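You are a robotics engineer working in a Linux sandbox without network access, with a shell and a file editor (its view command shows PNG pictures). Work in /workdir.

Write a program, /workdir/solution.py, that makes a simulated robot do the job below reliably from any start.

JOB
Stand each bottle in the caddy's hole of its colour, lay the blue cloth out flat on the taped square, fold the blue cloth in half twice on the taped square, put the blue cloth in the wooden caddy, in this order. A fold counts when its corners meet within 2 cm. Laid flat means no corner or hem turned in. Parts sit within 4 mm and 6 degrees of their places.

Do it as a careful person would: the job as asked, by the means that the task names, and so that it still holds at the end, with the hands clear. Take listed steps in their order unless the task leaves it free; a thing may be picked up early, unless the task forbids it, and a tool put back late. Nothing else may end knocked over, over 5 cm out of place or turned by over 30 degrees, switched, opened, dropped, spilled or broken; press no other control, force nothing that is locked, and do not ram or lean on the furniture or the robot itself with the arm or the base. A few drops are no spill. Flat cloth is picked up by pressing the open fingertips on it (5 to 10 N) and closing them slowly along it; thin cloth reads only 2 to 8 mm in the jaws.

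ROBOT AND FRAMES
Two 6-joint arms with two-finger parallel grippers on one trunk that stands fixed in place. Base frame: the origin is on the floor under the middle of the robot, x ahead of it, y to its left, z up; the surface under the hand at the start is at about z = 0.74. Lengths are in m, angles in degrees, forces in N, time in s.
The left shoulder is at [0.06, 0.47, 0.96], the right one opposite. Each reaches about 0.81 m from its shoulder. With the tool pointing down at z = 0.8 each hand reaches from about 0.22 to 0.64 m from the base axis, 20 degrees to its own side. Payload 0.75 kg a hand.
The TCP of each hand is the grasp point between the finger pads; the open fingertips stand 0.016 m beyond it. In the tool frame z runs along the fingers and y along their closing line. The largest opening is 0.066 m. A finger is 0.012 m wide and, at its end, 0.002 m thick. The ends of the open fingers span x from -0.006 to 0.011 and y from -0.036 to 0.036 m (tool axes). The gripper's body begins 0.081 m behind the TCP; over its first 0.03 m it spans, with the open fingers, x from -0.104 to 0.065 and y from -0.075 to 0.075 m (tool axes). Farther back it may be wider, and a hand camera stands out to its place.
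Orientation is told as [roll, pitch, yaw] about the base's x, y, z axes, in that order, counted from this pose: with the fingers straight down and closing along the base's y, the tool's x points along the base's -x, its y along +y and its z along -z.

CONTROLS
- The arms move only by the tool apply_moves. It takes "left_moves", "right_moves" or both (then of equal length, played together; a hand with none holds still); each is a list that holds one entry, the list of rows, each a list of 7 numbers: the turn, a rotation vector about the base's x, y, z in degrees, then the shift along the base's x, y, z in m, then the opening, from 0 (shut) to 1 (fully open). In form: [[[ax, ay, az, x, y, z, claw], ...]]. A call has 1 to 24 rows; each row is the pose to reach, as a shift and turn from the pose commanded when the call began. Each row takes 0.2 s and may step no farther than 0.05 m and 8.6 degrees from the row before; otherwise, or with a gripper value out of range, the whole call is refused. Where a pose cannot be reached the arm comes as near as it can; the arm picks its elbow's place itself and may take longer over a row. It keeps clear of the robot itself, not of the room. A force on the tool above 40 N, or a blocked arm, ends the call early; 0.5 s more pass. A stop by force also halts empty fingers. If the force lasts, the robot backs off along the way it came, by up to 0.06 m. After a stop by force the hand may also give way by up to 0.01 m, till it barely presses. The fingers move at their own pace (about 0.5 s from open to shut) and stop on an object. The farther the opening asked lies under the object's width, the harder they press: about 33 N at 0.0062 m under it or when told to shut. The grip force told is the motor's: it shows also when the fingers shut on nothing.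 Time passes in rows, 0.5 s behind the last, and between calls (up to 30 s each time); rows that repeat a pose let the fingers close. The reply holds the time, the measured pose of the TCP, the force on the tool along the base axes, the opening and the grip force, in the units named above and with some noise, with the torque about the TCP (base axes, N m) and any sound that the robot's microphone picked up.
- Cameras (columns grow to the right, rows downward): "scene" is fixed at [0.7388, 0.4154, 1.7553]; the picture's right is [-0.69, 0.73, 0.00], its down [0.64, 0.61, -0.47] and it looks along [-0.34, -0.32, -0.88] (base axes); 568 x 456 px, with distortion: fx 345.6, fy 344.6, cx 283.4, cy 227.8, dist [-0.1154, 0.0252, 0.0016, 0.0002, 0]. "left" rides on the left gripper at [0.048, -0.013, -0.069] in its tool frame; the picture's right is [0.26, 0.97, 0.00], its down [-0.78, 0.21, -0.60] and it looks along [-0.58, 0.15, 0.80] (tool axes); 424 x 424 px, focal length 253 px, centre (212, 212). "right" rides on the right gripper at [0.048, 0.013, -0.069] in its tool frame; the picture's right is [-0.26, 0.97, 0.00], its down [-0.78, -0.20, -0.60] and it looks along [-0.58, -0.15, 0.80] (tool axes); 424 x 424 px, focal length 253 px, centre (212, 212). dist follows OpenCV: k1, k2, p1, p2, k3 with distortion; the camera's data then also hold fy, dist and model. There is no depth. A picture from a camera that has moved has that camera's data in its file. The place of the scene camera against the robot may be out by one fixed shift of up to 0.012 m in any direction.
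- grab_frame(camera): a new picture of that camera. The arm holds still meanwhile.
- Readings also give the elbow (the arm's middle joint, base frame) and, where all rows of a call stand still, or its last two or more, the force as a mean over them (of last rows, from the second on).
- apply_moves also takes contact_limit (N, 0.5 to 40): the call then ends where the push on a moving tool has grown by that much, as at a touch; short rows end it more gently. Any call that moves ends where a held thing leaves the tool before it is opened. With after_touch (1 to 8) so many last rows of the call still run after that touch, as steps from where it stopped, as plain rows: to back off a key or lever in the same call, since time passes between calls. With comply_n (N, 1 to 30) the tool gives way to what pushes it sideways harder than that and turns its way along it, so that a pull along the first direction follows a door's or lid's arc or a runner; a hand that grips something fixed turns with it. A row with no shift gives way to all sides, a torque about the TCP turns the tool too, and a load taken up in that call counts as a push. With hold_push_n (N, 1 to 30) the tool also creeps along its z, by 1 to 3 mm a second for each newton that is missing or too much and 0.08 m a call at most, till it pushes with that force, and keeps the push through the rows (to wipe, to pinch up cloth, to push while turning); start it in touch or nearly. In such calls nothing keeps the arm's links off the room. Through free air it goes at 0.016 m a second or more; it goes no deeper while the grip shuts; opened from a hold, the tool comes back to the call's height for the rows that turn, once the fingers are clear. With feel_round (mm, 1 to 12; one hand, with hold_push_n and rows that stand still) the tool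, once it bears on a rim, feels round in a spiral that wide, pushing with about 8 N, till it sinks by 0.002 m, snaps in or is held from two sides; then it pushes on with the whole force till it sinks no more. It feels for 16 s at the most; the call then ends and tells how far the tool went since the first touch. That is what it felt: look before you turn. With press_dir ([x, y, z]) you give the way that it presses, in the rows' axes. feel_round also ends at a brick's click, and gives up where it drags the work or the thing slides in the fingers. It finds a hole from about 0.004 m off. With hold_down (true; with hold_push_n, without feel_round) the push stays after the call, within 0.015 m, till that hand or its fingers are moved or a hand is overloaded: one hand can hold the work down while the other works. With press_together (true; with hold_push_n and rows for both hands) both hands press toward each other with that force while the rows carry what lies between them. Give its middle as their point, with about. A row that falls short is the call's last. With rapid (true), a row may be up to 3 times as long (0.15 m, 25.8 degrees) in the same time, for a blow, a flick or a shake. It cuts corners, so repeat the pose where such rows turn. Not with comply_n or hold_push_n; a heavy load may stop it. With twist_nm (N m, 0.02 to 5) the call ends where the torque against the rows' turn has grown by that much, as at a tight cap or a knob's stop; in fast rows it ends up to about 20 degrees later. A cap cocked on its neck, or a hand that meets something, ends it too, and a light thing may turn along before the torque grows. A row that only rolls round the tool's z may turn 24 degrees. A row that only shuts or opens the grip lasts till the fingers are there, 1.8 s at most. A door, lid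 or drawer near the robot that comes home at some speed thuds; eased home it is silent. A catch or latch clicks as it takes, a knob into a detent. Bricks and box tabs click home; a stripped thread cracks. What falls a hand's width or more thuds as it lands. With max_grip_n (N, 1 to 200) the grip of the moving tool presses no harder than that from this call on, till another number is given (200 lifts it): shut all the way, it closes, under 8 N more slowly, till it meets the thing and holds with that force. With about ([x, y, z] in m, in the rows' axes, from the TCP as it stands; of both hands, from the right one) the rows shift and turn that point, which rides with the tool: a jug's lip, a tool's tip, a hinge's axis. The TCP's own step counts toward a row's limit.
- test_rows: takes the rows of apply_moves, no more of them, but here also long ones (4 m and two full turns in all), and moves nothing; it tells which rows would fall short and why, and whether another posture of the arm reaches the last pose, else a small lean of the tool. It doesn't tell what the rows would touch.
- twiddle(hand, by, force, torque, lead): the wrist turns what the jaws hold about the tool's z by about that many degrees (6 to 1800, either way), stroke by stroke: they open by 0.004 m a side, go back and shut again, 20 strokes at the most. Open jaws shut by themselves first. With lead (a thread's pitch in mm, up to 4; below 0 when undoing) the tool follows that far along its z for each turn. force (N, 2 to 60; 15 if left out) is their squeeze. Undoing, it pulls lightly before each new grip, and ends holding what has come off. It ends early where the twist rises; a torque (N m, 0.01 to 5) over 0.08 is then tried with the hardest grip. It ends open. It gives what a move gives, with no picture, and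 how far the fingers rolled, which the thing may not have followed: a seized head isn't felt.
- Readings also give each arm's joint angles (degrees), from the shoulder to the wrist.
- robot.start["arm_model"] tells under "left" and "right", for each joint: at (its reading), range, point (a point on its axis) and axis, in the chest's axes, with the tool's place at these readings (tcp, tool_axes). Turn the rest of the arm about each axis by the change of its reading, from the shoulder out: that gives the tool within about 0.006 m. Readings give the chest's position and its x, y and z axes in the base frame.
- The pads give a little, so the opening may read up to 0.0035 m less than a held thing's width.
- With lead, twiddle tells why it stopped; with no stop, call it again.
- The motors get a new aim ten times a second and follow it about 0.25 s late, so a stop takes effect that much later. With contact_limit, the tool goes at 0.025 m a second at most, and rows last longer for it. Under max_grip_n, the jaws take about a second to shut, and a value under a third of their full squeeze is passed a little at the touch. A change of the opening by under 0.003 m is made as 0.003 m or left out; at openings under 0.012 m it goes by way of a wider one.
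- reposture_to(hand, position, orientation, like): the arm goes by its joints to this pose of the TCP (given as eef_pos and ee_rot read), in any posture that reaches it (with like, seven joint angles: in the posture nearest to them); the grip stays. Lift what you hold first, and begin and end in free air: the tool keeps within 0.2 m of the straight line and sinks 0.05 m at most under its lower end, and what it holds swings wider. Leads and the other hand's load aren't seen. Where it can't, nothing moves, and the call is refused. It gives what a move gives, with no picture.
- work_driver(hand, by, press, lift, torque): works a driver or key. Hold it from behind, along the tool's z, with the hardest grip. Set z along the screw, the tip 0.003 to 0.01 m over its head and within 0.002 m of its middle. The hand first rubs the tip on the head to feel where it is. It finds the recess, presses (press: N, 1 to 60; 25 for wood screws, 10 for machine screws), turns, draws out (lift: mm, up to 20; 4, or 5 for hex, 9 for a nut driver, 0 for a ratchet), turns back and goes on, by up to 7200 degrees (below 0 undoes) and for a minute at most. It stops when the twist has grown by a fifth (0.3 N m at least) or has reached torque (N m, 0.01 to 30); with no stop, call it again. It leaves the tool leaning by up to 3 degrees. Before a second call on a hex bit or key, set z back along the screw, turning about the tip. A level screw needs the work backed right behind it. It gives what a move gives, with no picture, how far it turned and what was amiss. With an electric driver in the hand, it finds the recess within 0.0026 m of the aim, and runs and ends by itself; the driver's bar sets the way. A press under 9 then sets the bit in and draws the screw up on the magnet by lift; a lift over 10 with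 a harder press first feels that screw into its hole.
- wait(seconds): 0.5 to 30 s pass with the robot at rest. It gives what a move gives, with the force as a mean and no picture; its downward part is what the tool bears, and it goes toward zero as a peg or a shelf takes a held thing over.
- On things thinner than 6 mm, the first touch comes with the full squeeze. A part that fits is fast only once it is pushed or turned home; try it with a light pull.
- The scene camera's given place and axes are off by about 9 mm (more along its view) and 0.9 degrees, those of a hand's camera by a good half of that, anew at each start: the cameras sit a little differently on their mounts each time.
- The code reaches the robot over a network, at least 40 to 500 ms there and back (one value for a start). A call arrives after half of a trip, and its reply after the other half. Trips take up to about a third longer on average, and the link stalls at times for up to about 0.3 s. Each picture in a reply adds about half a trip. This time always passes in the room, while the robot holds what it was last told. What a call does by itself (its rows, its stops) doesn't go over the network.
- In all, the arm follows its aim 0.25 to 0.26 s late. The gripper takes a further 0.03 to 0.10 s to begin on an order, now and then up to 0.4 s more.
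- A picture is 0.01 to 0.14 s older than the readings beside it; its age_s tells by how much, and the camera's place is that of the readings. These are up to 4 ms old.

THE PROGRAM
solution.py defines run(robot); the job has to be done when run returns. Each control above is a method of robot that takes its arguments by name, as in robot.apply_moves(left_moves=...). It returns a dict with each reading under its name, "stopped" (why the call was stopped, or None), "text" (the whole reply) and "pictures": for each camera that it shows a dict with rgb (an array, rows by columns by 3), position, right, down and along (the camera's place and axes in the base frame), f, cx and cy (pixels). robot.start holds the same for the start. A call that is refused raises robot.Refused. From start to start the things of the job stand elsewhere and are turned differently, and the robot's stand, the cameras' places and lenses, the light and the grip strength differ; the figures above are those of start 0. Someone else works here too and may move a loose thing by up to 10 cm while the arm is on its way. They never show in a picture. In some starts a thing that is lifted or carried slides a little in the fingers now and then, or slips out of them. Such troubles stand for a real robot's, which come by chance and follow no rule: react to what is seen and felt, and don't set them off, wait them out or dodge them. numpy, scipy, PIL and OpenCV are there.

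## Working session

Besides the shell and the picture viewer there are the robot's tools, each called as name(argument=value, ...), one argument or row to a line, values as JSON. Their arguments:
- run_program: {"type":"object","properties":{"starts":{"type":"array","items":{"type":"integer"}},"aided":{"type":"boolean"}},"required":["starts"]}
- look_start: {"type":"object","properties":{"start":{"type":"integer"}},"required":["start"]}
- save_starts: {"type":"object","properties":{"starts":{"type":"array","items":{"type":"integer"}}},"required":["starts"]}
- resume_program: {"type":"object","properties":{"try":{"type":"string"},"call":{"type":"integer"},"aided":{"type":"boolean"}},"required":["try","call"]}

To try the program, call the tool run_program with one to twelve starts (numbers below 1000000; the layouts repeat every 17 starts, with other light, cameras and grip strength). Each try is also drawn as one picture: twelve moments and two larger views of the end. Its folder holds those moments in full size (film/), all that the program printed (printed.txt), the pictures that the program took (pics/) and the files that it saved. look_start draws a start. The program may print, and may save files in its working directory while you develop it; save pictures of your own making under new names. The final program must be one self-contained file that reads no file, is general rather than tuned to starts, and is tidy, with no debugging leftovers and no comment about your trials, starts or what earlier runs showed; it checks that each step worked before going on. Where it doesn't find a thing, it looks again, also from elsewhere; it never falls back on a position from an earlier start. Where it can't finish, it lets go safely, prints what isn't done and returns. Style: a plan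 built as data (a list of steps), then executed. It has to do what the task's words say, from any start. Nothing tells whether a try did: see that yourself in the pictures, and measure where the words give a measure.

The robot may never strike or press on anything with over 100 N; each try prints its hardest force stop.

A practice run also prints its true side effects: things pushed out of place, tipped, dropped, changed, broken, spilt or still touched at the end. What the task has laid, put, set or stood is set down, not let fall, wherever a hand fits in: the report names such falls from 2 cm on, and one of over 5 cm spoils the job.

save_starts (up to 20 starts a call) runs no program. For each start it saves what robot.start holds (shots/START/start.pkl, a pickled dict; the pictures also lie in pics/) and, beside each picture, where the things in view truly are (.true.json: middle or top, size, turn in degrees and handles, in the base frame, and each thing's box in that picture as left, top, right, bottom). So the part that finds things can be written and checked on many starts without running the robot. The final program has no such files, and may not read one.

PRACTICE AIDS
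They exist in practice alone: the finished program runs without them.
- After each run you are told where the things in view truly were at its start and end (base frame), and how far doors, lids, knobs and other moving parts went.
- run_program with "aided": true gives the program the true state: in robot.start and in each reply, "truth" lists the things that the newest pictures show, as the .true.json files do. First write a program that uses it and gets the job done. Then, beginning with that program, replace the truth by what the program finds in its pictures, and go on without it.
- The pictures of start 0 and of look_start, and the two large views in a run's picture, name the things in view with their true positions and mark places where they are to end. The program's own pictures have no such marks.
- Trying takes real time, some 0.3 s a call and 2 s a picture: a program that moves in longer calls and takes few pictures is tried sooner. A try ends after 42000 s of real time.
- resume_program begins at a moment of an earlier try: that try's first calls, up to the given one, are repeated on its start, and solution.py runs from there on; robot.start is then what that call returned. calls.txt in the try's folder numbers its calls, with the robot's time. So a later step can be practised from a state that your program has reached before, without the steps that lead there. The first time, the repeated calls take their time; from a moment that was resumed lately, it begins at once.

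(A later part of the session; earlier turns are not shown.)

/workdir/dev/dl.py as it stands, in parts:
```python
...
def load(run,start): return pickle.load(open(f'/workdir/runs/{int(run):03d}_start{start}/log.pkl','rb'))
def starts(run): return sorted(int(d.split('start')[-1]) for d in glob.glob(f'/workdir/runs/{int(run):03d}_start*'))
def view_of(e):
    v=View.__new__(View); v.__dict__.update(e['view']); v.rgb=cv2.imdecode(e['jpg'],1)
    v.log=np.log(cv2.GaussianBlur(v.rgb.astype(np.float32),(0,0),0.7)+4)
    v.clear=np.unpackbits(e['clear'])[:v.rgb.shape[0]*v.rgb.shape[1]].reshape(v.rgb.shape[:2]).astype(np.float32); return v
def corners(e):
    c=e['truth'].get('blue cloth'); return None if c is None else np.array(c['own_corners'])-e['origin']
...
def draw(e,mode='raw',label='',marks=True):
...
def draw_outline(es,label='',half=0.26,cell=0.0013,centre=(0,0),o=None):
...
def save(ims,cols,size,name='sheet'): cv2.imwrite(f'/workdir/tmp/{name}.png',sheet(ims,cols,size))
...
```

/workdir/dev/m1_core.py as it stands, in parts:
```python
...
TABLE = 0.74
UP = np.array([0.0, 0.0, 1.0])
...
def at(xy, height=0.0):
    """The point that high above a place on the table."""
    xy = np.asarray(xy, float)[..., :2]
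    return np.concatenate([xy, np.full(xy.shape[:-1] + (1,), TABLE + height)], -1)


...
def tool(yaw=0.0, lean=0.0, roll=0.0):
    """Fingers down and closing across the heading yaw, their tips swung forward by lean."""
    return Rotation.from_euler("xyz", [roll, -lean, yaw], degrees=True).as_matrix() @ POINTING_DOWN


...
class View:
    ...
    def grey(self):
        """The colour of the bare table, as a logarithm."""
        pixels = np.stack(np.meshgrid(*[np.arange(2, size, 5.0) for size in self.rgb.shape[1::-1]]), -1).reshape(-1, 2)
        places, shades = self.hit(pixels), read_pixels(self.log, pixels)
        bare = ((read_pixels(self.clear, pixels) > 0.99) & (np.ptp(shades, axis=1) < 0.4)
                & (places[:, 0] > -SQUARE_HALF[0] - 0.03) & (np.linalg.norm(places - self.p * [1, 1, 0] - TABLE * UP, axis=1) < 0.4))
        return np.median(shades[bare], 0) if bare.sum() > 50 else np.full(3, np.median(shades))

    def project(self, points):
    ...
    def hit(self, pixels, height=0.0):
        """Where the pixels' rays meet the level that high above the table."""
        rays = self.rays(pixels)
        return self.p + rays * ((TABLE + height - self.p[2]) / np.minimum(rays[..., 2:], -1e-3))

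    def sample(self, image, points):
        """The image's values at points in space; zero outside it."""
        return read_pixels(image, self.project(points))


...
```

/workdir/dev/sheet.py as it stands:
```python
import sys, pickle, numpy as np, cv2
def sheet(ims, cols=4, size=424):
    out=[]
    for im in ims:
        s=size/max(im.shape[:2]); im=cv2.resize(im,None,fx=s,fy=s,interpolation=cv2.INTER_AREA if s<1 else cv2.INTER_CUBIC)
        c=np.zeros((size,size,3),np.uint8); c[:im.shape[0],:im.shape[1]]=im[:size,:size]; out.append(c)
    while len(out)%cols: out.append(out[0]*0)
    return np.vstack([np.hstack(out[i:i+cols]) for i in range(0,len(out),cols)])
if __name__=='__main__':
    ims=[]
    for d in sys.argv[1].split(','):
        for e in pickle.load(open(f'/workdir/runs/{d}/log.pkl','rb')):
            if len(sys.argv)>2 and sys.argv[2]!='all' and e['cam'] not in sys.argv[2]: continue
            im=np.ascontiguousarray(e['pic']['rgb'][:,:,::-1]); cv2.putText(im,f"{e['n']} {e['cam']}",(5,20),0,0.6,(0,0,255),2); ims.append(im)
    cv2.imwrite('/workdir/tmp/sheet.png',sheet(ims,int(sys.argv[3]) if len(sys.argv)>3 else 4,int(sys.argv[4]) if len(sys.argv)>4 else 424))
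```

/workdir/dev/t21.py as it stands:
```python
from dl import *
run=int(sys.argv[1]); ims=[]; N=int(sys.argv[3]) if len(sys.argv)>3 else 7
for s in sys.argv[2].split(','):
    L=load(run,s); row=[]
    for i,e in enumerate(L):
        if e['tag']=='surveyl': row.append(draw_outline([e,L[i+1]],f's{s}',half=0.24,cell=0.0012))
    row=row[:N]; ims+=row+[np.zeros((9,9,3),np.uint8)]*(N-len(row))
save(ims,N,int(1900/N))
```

```bash
cd /workdir; cat > dev/t23.py <<'E'
from dl import *
run=int(sys.argv[1]); ims=[]
for spec in sys.argv[2].split(','):
    s,n=spec.split(':'); L=load(run,s); i=[k for k,e in enumerate(L) if e['n']==int(n)][0]; C=corners(L[i+1])
    for k,c in enumerate(C):
        for e in (L[i],L[i+1]):
            v=view_of(e); g=np.arange(0.04,-0.04,-0.0004); P=at(np.stack(np.meshgrid(g+c[0],g+c[1],indexing='ij'),-1),0.002)
            im=v.sample(v.rgb,P).astype(np.float32); im=np.clip(im*(150/np.exp(v.grey.mean())),0,255).astype(np.uint8); im=np.ascontiguousarray(im[...,::-1])
            h=v.hit(v.project(c),0.002); cv2.circle(im,(int((0.04+c[1]-h[1])/0.0004),int((0.04+c[0]-h[0])/0.0004)),2,(0,0,255),1)
            cv2.putText(im,f"s{s} {n} c{k} z{(c[2]-TABLE)*1000:.0f} {e['cam'][0]}",(3,14),0,0.5,(0,255,255),1); ims.append(im)
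save(ims,8,200)
E
python3 dev/t23.py 7 0:237,2:174,3:225,4:181,5:189,6:197,9:235,10:220
```

```text
(no output)
```

View /workdir/tmp/sheet.png

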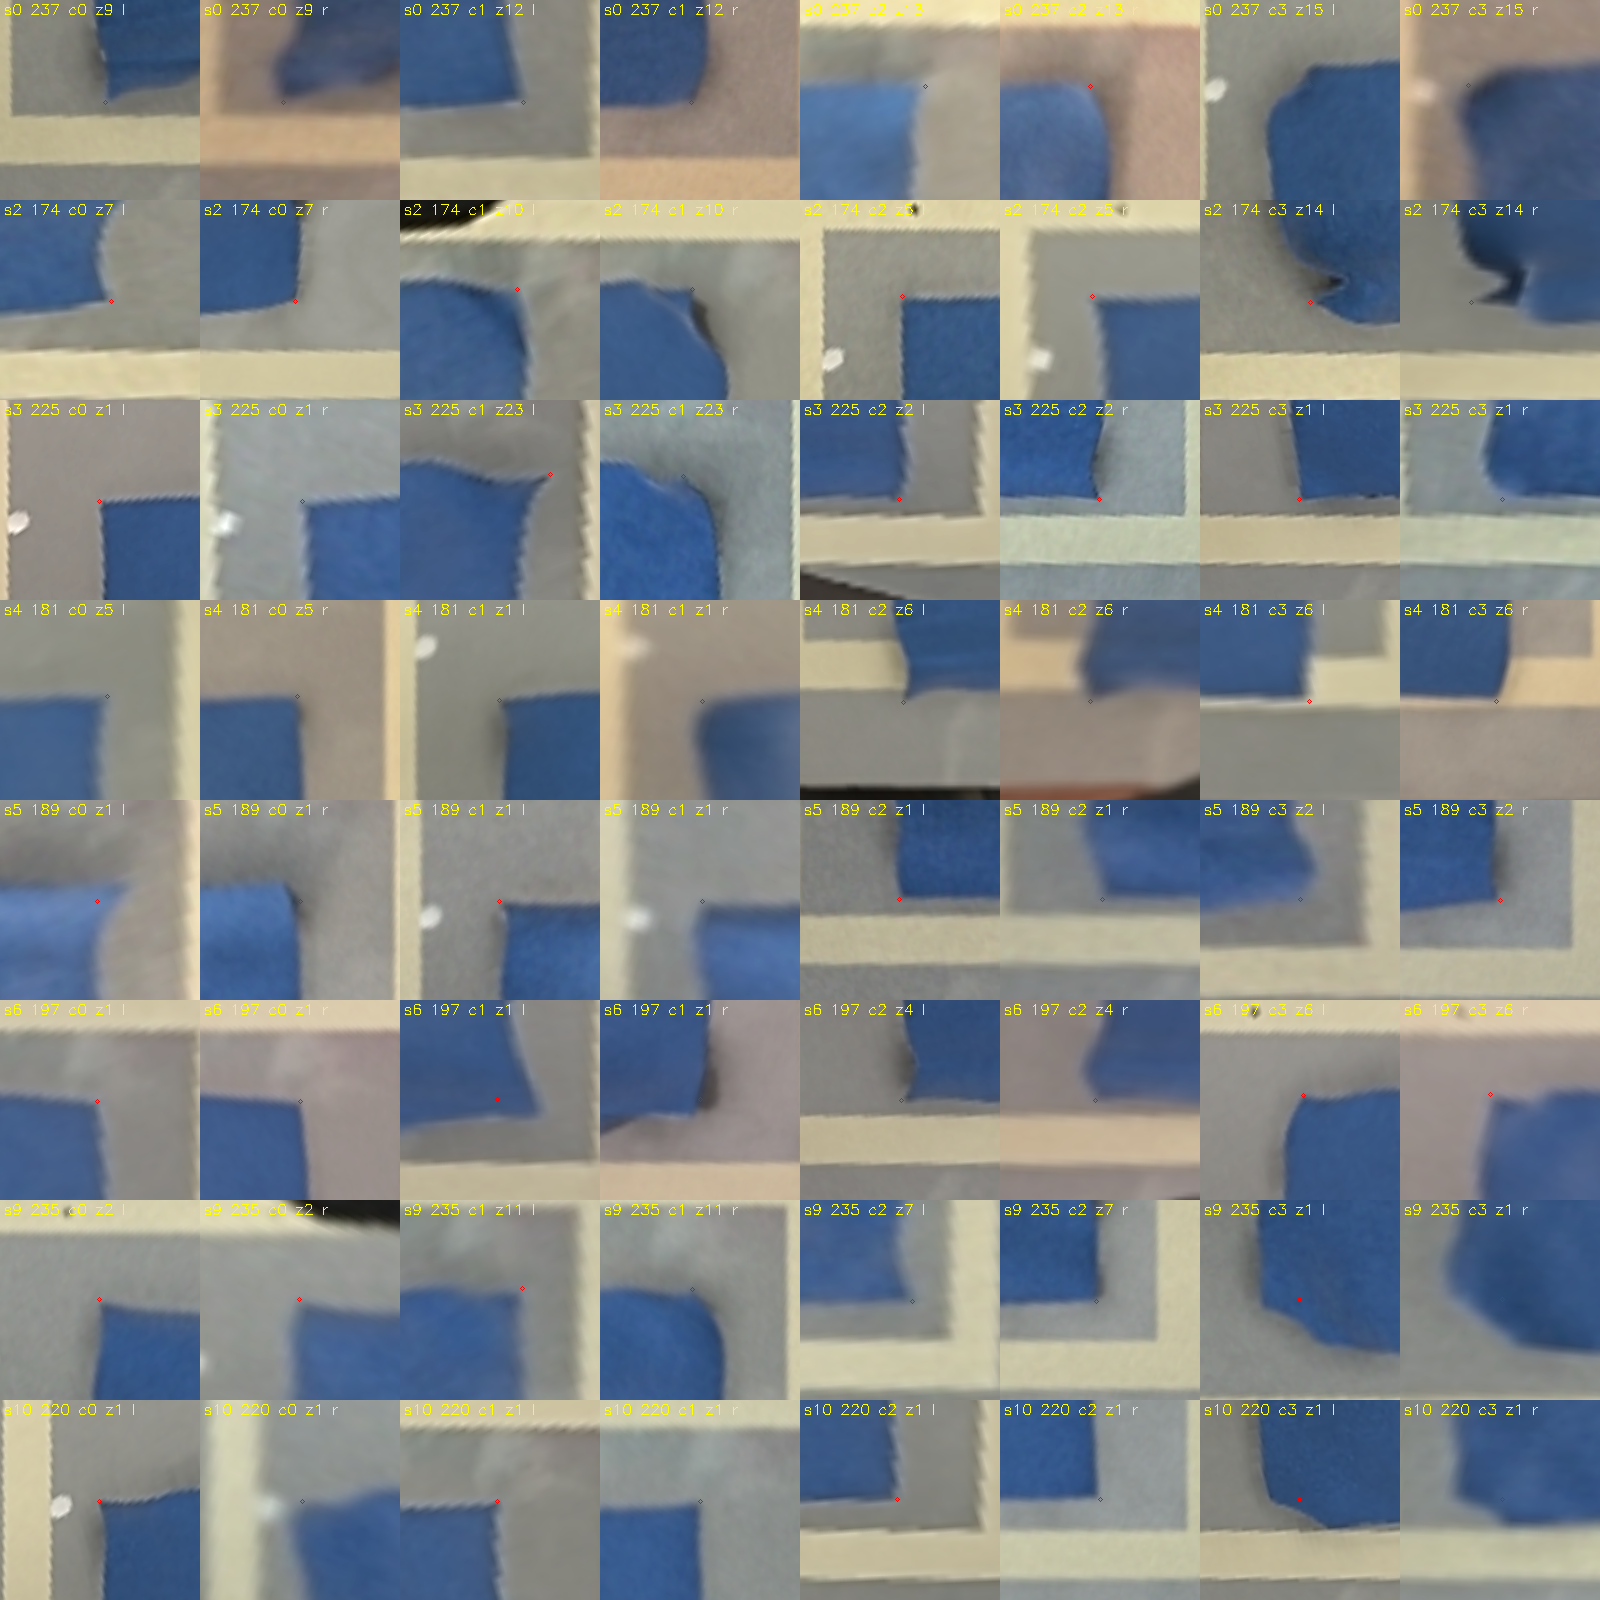

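```bash
cd /workdir; for k in 0 2 3 4 6 9 10; do echo "== $k"; awk '/SPREAD/{f=1} /SURVEY/{if(f)print; f=0} f' runs/007_start$k/out.txt | grep -E "SPREAD|hold|stretch|STOPPED|SURVEY|shut" | sed -E 's/^\[([0-9]+) t=([0-9]+)\.[0-9]\] +/\1 /; s/SPREAD.*/\nSPREAD/; s/SURVEY open ([0-9.]+) .*/=> \1/; s/hold (l|r)[a-z]+ op ([0-9.]+) corners at.*/\1:\2/; s/stretch ([0-9.]+) ([0-9.]+) .*\]\] \[(.*)\]/st \1>\2/; s/STOPPED.*/STOP/; s/shut (l|r)[a-z]+ lean (-?[0-9]+) off.*slid out (-?[0-9.]+).*/\1 lean\2 slid\3/; s/^[0-9]+ //' | tr '\n' ' ' | sed 's/ SPREAD/\nSPREAD/g' | cut -c1-330; echo; done
```

```text
== 0

SPREAD l lean16 slid-1.1 r lean16 slid0.8 l:2.2 r:1.6 st 0.256>0.238 st 0.276>0.24 l:2.2 r:1.6 => 0.94 
SPREAD STOP l lean16 slid0.4 r lean0 slid-2.3 l:2.2 r:1.8 st 0.256>0.233 l:2.2 r:1.8 => 0.95 
SPREAD l lean24 slid-0.2 r lean0 slid0.1 l:2.2 r:1.6 st 0.236>0.221 st 0.256>0.225 l:2.2 r:1.6 => 0.97 

== 2

SPREAD l lean16 slid0.9 r lean16 slid-1.0 l:3.0 r:2.4 st 0.24>0.226 st 0.26>0.229 l:3.0 r:2.4 => 0.97 
SPREAD l lean16 slid-2.1 r lean32 slid-1.1 l:2.4 r:2.7 st 0.221>0.216 st 0.241>0.224 st 0.261>0.246 STOP st 0.281>0.279 st 0.301>0.302 st 0.321>0.322 st 0.341>0.34 st 0.361>0.361 l:2.4 r:0.0 => 0.46 

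== 3

SPREAD l lean16 slid-0.0 r lean16 slid-3.4 l:2.2 r:2.5 st 0.257>0.244 st 0.277>0.246 l:1.9 r:2.5 => 0.98 
SPREAD l lean16 slid-1.3 r lean16 slid0.7 l:1.9 r:2.5 st 0.243>0.237 st 0.263>0.241 st 0.283>0.244 l:1.9 r:2.5 => 0.99 
SPREAD l lean16 slid-2.0 r lean16 slid-2.4 l:1.9 r:2.5 st 0.244>0.237 st 0.264>0.24 l:1.9 r:2.5 => 0.98 

== 4

SPREAD l lean16 slid-0.2 r lean16 slid0.0 l:2.4 r:1.8 st 0.238>0.24 st 0.258>0.248 st 0.278>0.252 l:2.1 r:1.8 => 0.99 
SPREAD l lean16 slid-1.4 r lean16 slid0.6 l:1.8 r:1.8 st 0.253>0.248 st 0.273>0.261 STOP st 0.293>0.29 st 0.313>0.311 st 0.333>0.334 st 0.353>0.353 st 0.373>0.373 l:1.8 r:0.0 => 0.65 

== 6

SPREAD l lean32 slid-1.2 r lean-16 slid-1.1 l:2.4 r:2.2 st 0.234>0.216 st 0.254>0.22 l:2.4 r:2.2 => 0.96 
SPREAD l lean16 slid-3.5 r lean24 slid-2.6 STOP l:2.2 r:0.0 => 0.98 
SPREAD l lean16 slid-0.6 r lean8 slid-1.5 l:2.2 r:2.2 st 0.236>0.22 st 0.256>0.223 l:2.2 r:2.4 => 0.98 

== 9

SPREAD l lean16 slid-1.5 r lean16 slid-1.2 l:1.8 r:2.1 st 0.228>0.207 st 0.248>0.208 l:1.8 r:2.1 => 0.98 
SPREAD l lean16 slid-0.3 r lean24 slid-2.0 l:2.3 r:1.8 st 0.24>0.23 st 0.26>0.236 l:2.3 r:1.8 => 0.97 
SPREAD l lean16 slid-1.0 r lean16 slid0.1 l:2.3 r:11.7 st 0.241>0.24 st 0.261>0.251 st 0.281>0.257 l:2.3 r:11.7 

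== 10

SPREAD l lean16 slid-1.9 r lean16 slid-2.3 l:1.9 r:1.9 st 0.236>0.233 st 0.256>0.238 st 0.276>0.241 l:1.5 r:1.9 => 0.97 
SPREAD STOP l lean16 slid-1.3 r lean16 slid-0.9 l:1.9 r:1.9 st 0.267>0.244 l:1.9 r:1.9 => 1.0 
SPREAD l lean16 slid0.5 r lean16 slid-0.4 l:2.2 r:1.9 st 0.262>0.26 st 0.282>0.274 st 0.302>0.293 STOP st 0.322>0.321 st 0.342>0.342 st 0.362>0.36 l:0.4 r:1.9 => 0.5 
SPREAD l lean16 slid0.9 r lean16 slid-0.9 l:1.9 r:1.5 st 0.237>0.228 st 0.257>0.233 l:1.9 r:1.5 
```

```bash
cd /workdir; cat > dev/t24.py <<'E'
from dl import *
run=int(sys.argv[1]); ims=[]
for spec in sys.argv[2].split(','):
    s,a,b=spec.split(':'); L=load(run,s)
    for e in L:
        if int(a)<=e['n']<=int(b) and e['tag'] in sys.argv[3].split(','):
            im=draw(e,'raw','',True)
            if e['cam']!='scene':
                v=view_of(e); c=v.project(v.tool[0]); im=cv2.getRectSubPix(im,(260,260),(float(c[0]),float(c[1])))
                im=np.clip(im*(140/np.exp(v.grey.mean())),0,255).astype(np.uint8)
            cv2.putText(im,f"s{s} {e['n']} {e['tag']} {e['cam'][0]} {e['hands'][e['cam']][2]*1000 if e['cam']!='scene' else 0:.1f}",(3,250),0,0.55,(0,255,255),1); ims.append(im)
save(ims,int(sys.argv[4]),int(sys.argv[5]))
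E
python3 dev/t24.py 7 3:145:173,4:157:182,9:187:211,10:197:221,5:164:190 down,up,hangl,laid 7 260
```

```text
(no output)
```

View /workdir/tmp/sheet.png

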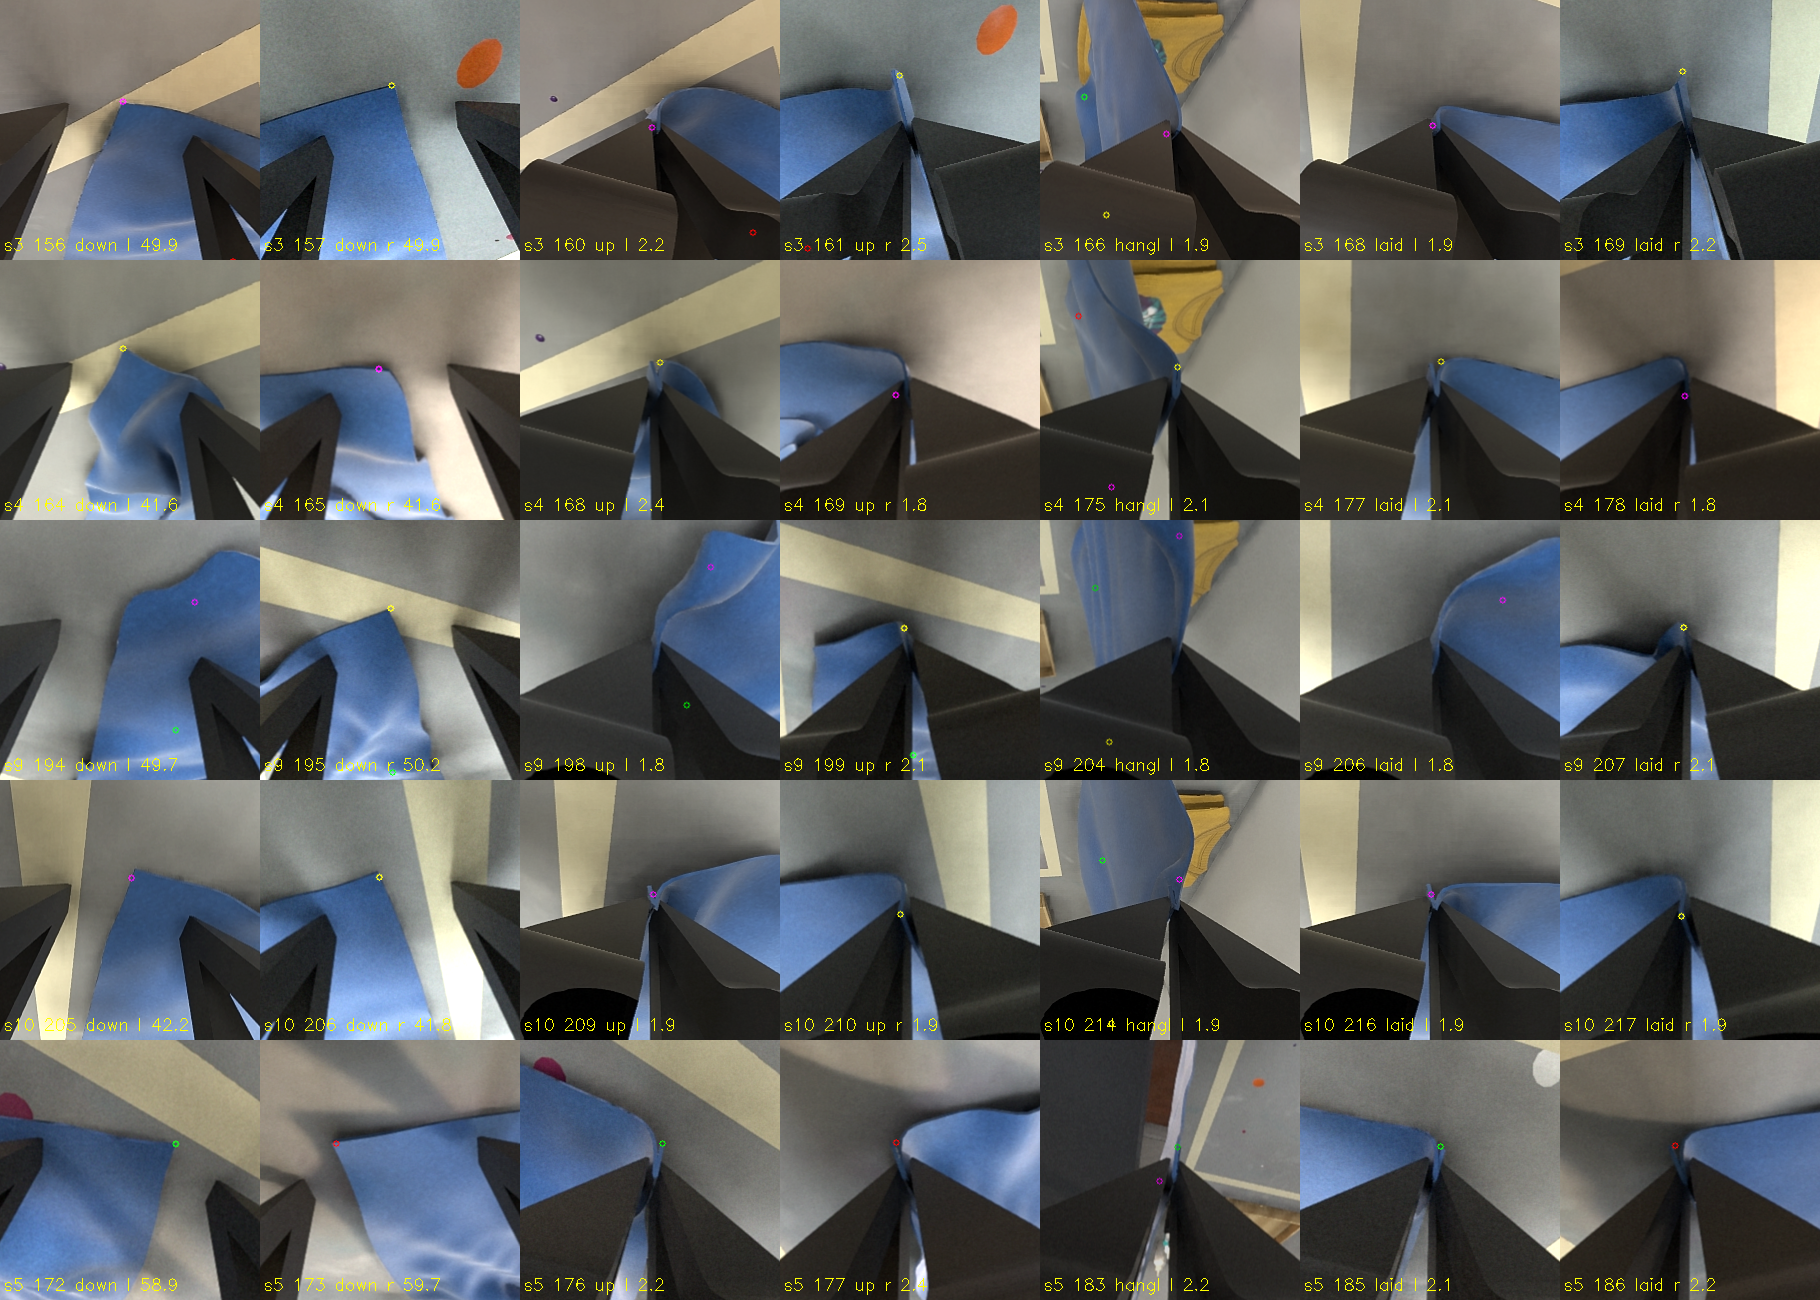

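```bash
cd /workdir; python3 dev/t21.py 7 6,7,8,9,10,11; grep -B9 -A2 "STOPPED the arm\|STOPPED.*arm wa" runs/007_start7/out.txt runs/007_start8/out.txt | cut -d/ -f3- | cut -c9-230 | grep -v "settle" | head -40
```

```text
[193 t=333.2] OPEN UP right [ 0.159 -0.17 ] 4.2
[196 t=338.9]    edge shift right [np.float64(-0.015000000000000034)]
[200 t=343.4] press {'right': 7.0} {'right': ([6.9, 4.3, 4.9], np.float64(0.0))}
[201 t=344.8] press {'right': 11.08} {'right': ([3.1, 2.1, 10.1], np.float64(-0.0002))}
[203 t=357.2]    shut right lean 8 off [0.  0.3] slid out -1.0 F [ 0.1 -0.3  9.5]
[205 t=358.4]    hold right op 3.0 corners at [200, 37, 186, 36]
[206 t=362.4]     ['right hand out of reach, approached as far as the arm can: row 16 (row 16: the arm is stretched; short by 0.013 m and 2.0 degrees)']
[207 t=367.1] STOPPED stopped in row 18 (right hand): the arm was blocked (hand on the other arm); the commanded pose is now the measured one
[207 t=367.1]     ['stops so far: 1', 'stopped in row 18 (right hand): the arm was blocked (hand on the other arm); the commanded pose is now the measured one']
[208 t=367.1]    hold right op 3.0 corners at [208, 46, 177, 35]

[213 t=372.8] SURVEY open 0.28 [[-212, 17, 1], [-107, 59, 1], [-38, 189, 1], [-148, 72, 31]] area 0.14 [[76.0, 189.0], 33.0, [21.0, 16.0, 1.0, 39.0]]
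[213 t=372.8] OPEN UP right [-0.21   0.017] 1.3
[214 t=376.2]     ['stops so far: 1']
[215 t=381.6]     ['stops so far: 1']
[216 t=381.6]    vertex shift right [-0.8  1. ]
[217 t=382.8]     ["right hand out of reach, approached as far as the arm can: row 2 (row 2: the arm would meet the robot's body; short by 0.016 m and 5.0 degrees)", 'stops so far: 1']
[218 t=384.1]     ["right hand out of reach, approached as far as the arm can: row 1 (row 1: the arm would meet the robot's body; short by 0.036 m and 7.0 degrees)", 'stops so far: 1']
[219 t=385.4] STOPPED stopped in row 2 (right hand): the arm was blocked; the commanded pose is now the measured one
[219 t=385.4]     ["right hand out of reach, approached as far as the arm can: row 1 (row 1: the arm would meet the robot's body; short by 0.033 m and 5.0 degrees)", 'stops so far: 2', 'stopped in row 2 (right hand): the a

[183 t=359.1]    stretch 0.34 0.339 [[2.7, -5.7, 1.6], [3.2, 6.1, 0.6]] [0.0005, 0.0023]
[184 t=360.4]    stretch 0.36 0.358 [[3.8, -4.9, 2.3], [3.2, 6.8, 1.3]] [0.0005, 0.0023]
[185 t=361.6]    stretch 0.38 0.379 [[3.4, -5.7, 1.4], [4.1, 6.5, 1.9]] [0.0005, 0.0023]
[187 t=361.6]    hold left op 0.5 corners at [392, 466, 524, 383]
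[187 t=361.6]    hold right op 2.3 corners at [13, 231, 328, 211]
[188 t=367.6] laid left p [0.0797 0.1881 0.7411] miss mm [-0.8 -0.3 -3.9] deg 0.6 F [-9.2  3.4  2. ] op 0.0005
[188 t=367.6] laid right p [ 0.0788 -0.1885  0.743 ] miss mm [-1.7 -0.1 -2. ] deg 0.5 F [-10.7  -4.5   4.4] op 0.0023
[194 t=374.0] SURVEY open 0.46 [[95, -202, 1], [-100, -187, 1], [-251, -196, -15], [-105, -105, 1]] area 0.45 [[185.0, 302.0], 22.0, [35.0, 45.0, 3.0, 83.0]]
[206 t=402.8] SURVEY open 0.46 [[95, -202, 1], [-100, -187, 1], [-251, -196, -15], [-105, -105, 1]] area 0.45 [[151.0, 378.0], 0.0, [66.0, 7.0, 1.0, 115.0]]
[212 t=416.0] STOPPED stopped in row 12 (left hand): the arm was blocked; the commanded pose is now the measured one
[212 t=416.0]     ['left hand out of reach, approached as far as the arm can: row 11 (row 11: the arm is stretched; short by 0.017 m and 7.0 degrees)', 'stops so far: 1', 'stopped in row 12 (left hand): the arm was blocked
[213 t=419.0]     ["left hand out of reach, approached as far as the arm can: row 5 (row 5: the arm can't take that pose from this posture; short by 0.031 m and 1.0 degrees)", 'stops so far: 1']
```

View /workdir/tmp/sheet.png

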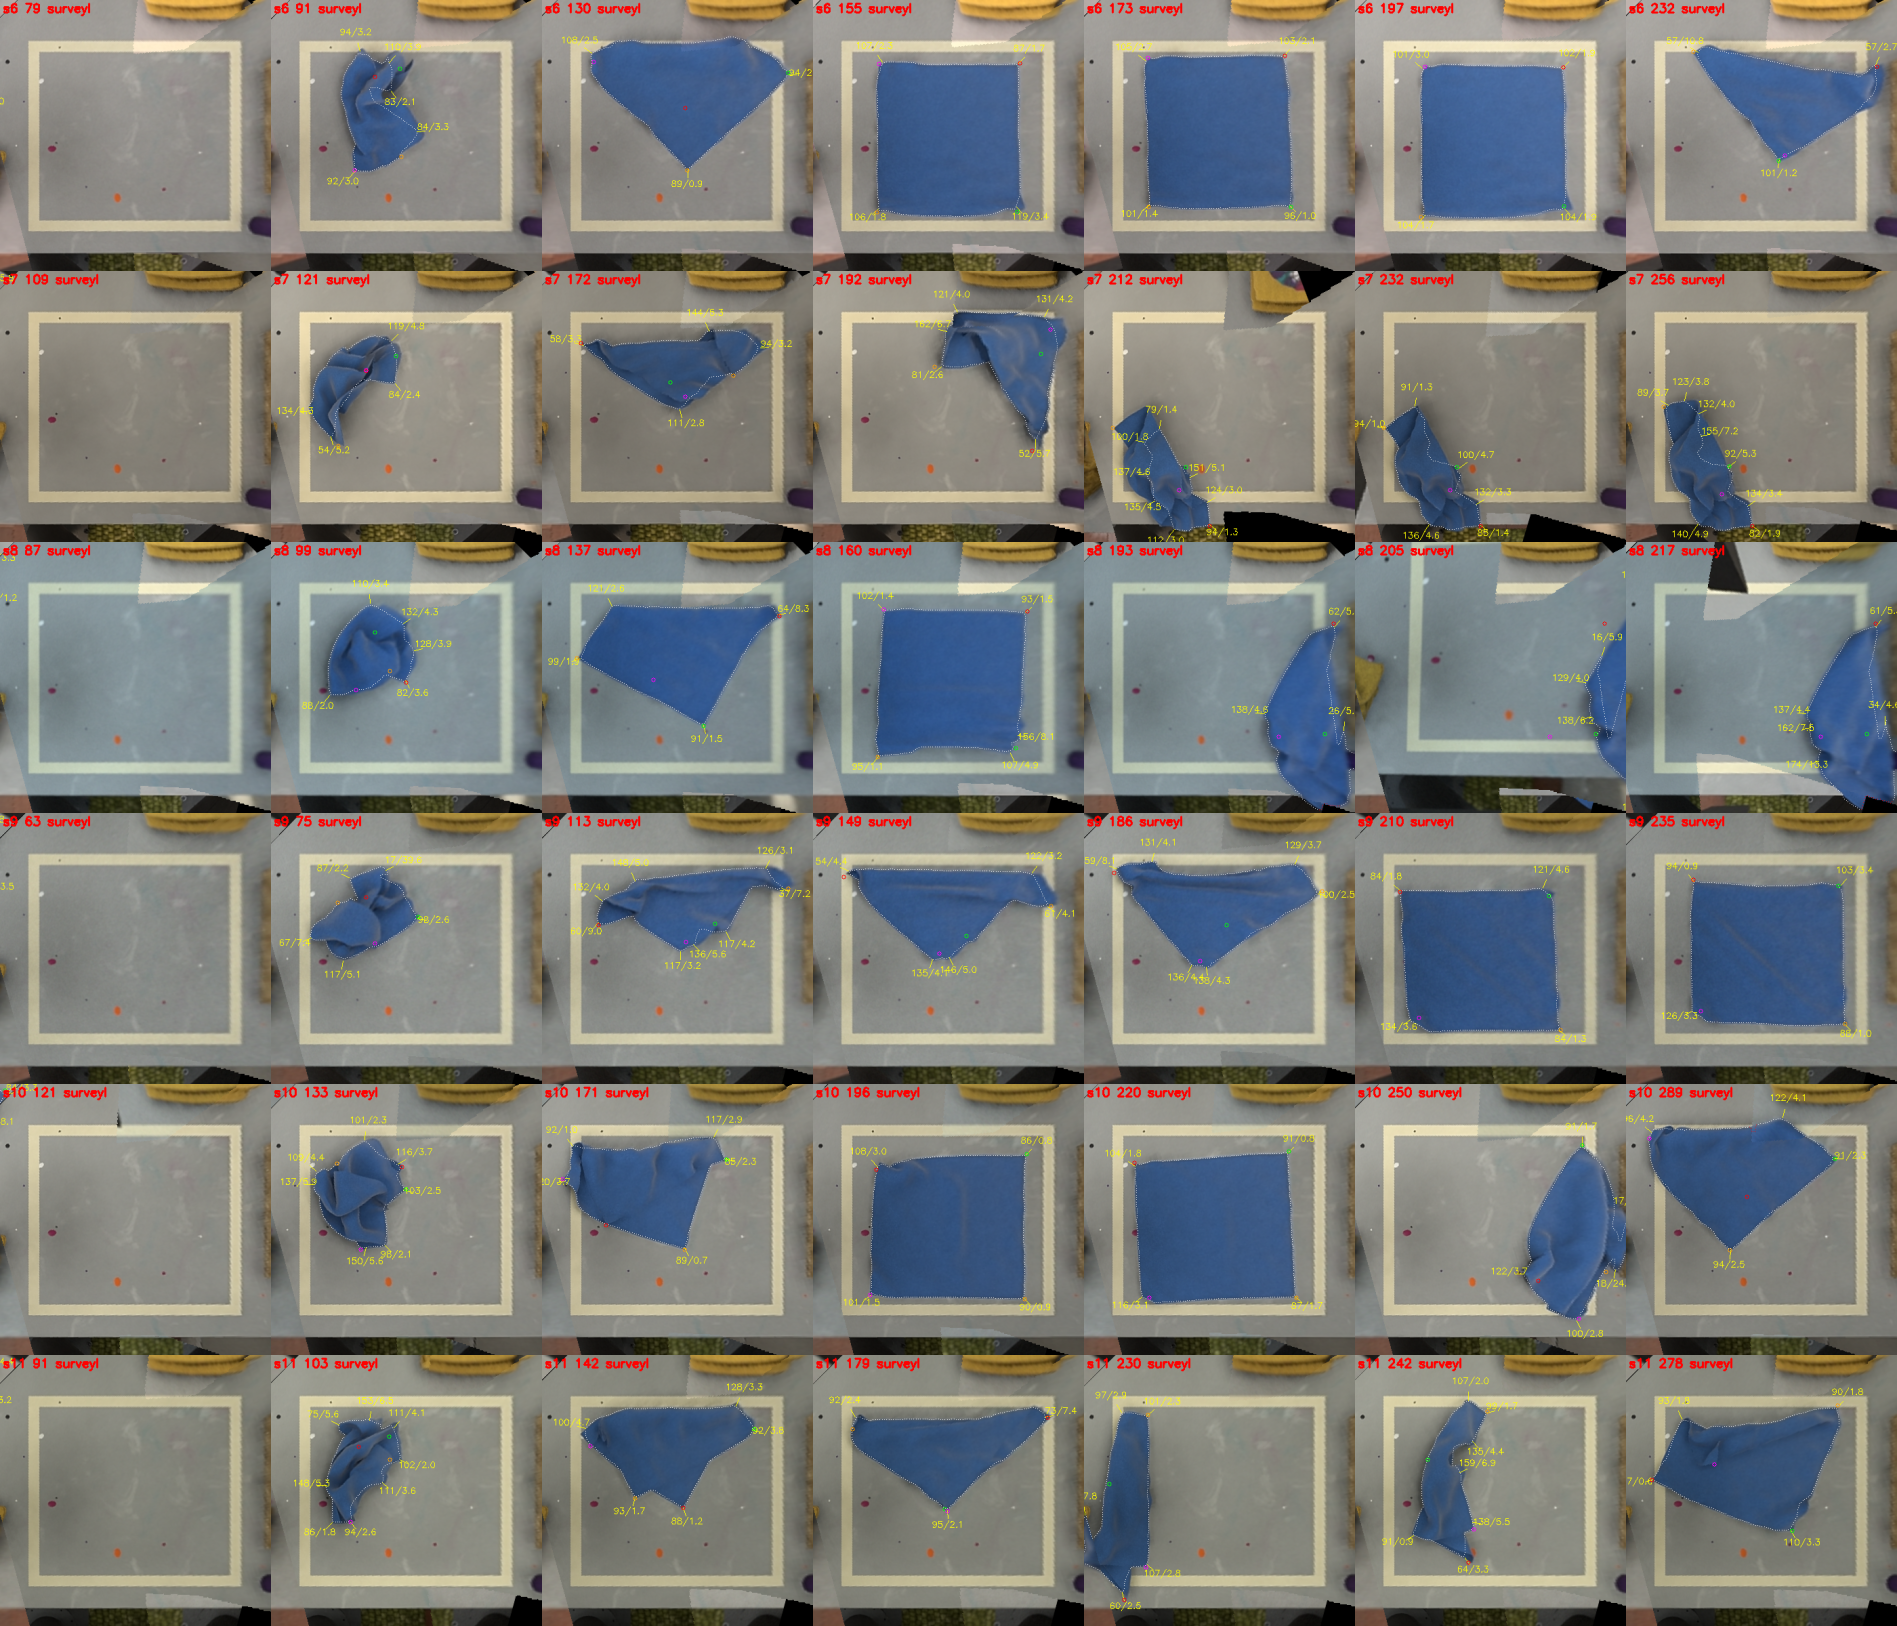

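```bash
cd /workdir; cat > dev/t25.py <<'E'
import re,sys,glob,ast
run=int(sys.argv[1])
for d in sorted(glob.glob(f'/workdir/runs/{run:03d}_start*'),key=lambda d:int(d.split('start')[-1])):
    s=d.split('start')[-1]; cur=None; before=None
    for l in open(d+'/out.txt'):
        m=re.search(r'SURVEY open ([0-9.]+)',l)
        if m:
            if cur and (before<0.9 or len(sys.argv)>2): print(f's{s}',before,' '.join(cur),'=>',m[1])
            before=float(m[1]); cur=None
        elif 'OPEN UP' in l: cur=['OU']
        elif 'SPREAD' in l: cur=['SP']
        elif cur is not None:
            m=re.search(r'hold (\w)\w+ op ([0-9.]+) corners at (\[.*\])',l)
            if m:
                c=ast.literal_eval(m[3]); k=c.index(min(c)); t=f"{m[1]}{m[2]}@c{k}:{min(c)}"+(f"+{sorted(c)[1]}" if sorted(c)[1]<60 else "")
                if not any(x[0]==m[1] and x.split('@')[-1][:2]==f'c{k}' for x in cur[-3:] if '@' in x) or float(m[2])<0.6: cur.append(t)
            m=re.search(r'TRAIL ([0-9.]+) .*\]\), ([0-9.]+)',l)
            if m: cur.append(f'T{m[1]}/{m[2]}')
            m=re.search(r'stretch [0-9.]+ ([0-9.]+)',l)
            if m:
                if cur[-1].startswith('w'): cur.pop()
                cur.append('w'+m[1])
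E
python3 dev/t25.py 7 | sort -k3,3 -s
```

```text
s0 0.32 OU r2.2@c2:2 T0.311/0.313 l1.8@c0:22 w0.36 r2.0@c2:2 => 0.47
s0 0.47 OU r2.0@c2:5 T0.337/0.273 l2.2@c3:82 w0.302 r2.0@c2:8 => 0.66
s1 0.31 OU l2.0@c2:8 T0.319/0.254 r2.6@c3:62 w0.296 l2.6@c2:9 => 0.66
s1 0.72 OU l2.3@c2:17 T0.302/0.304 r2.3@c0:21 w0.368 l1.7@c2:16 => 0.51
s1 0.51 OU r2.0@c3:23+55 r2.0@c1:29+30 T0.213/0.213 l2.3@c2:28 => 0.37
s2 0.31 OU l2.4@c3:74 l2.1@c2:90 T0.243/0.244 r2.7@c1:7+17 w0.262 l2.4@c2:81 => 0.64
s2 0.46 OU r2.4@c3:54 T0.258/0.261 l2.4@c1:12+40 w0.347 r4.8@c3:93 => 0.37
s2 0.37 OU r0.0@c0:38 => 0.4
s3 0.32 OU r0.0@c1:44+52 => 0.37
s3 0.37 OU r1.5@c1:21+52 T0.301/0.304 l2.2@c3:2 w0.353 r1.5@c1:23 => 0.8
s4 0.28 OU l2.1@c2:14+53 T0.244/0.247 r1.8@c0:19+54 w0.354 l1.8@c2:15 => 0.53
s5 0.35 OU l2.9@c2:5+56 T0.31/0.31 r2.4@c0:18 w0.351 l3.4@c2:6 => 0.52
s5 0.89 OU l2.1@c1:7 T0.288/0.283 r1.9@c3:9 w0.366 l2.2@c1:7 => 0.68
s6 0.28 OU l2.4@c3:5 T0.289/0.292 r2.5@c1:9 w0.354 l2.7@c3:7 => 0.69
s7 0.22 OU l2.7@c1:36+42 T0.228/0.23 r2.4@c2:47 T0.26/0.263 l7.5@c0:24 w0.33 r2.7@c2:50 => 0.35
s7 0.35 OU r3.3@c3:23+28 => 0.39
s7 0.39 OU r3.0@c3:36+37 => 0.28
s7 0.28 OU r0.0@c0:143 => 0.28
s8 0.27 OU l2.3@c3:45 T0.248/0.251 r1.8@c0:25+26 w0.312 l6.2@c2:92 => 0.64
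s9 0.25 OU l2.6@c0:30+52 T0.26/0.262 r2.6@c2:35 w0.358 l1.8@c0:47 => 0.39
s9 0.39 OU r3.4@c2:48 T0.277/0.277 l2.9@c0:20 w0.32 r5.2@c2:47 => 0.5
s9 0.5 OU r2.3@c2:51 T0.286/0.285 l1.3@c0:14 w0.36 r1.8@c2:28 => 0.57
s10 0.3 OU l2.2@c3:44 T0.261/0.264 r1.9@c1:23+32 w0.353 l2.2@c3:40 => 0.52
s10 0.5 OU r1.9@c1:19 T0.292/0.295 l2.6@c3:32 w0.348 r1.9@c1:21 => 0.65
s11 0.24 OU l4.0@c3:23 T0.24/0.244 r2.6@c1:2+59 w0.325 l3.6@c3:33 => 0.46
s11 0.46 OU l2.0@c2:25 T0.306/0.308 r2.0@c0:21 w0.355 l2.6@c2:25 => 0.49
s11 0.49 OU l2.6@c1:7+8 T0.229/0.231 r3.0@c0:6 T0.289/0.289 l2.0@c2:27 w0.364 r0.0@c2:322 => 0.36
s11 0.3 OU l1.7@c3:92 T0.25/0.247 r2.0@c2:24+49 w0.293 l2.0@c3:67 => 0.68
s0 0.66 SP l2.2@c0:21 r1.6@c1:12 w0.24 => 0.94
s1 0.66 SP l0.0@c1:8 r2.0@c0:17 => 0.65
s1 0.65 SP l2.3@c2:29 r2.0@c3:65 w0.328 => 0.72
s2 0.64 SP l3.0@c3:19+52 r2.4@c0:17 w0.229 => 0.97
s3 0.8 SP l2.2@c3:2 r2.5@c2:19 w0.246 => 0.98
s4 0.53 SP l2.4@c2:12 r1.8@c3:11 w0.252 => 0.99
s5 0.52 SP l3.0@c2:22 r2.2@c3:11+59 w0.229 => 0.81
s5 0.81 SP l2.2@c1:11 r2.4@c0:14 w0.269 => 0.95
s6 0.69 SP l2.4@c2:13 r2.2@c1:14 w0.22 => 0.96
s7 0.28 SP l2.1@c2:55 r0.0@c0:57 => 0.29
s8 0.64 SP l2.8@c2:15 r3.2@c1:12 w0.222 => 0.92
s9 0.57 SP l1.8@c3:32 r2.1@c2:21 w0.208 => 0.98
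s10 0.52 SP l1.9@c3:24 r1.9@c2:19 w0.241 => 0.97
```

```bash
cd /workdir; cat > dev/t26.py <<'E'
from dl import *
run=int(sys.argv[1]); ims=[]
for s in starts(run):
    L=load(run,s)
    ims+=[draw_outline([e],f's{s}',half=0.22,cell=0.0012) for e in L if e['tag']=='trail'][:2]
save(ims,6,310)
E
python3 dev/t26.py 7
```

```text
(no output)
```

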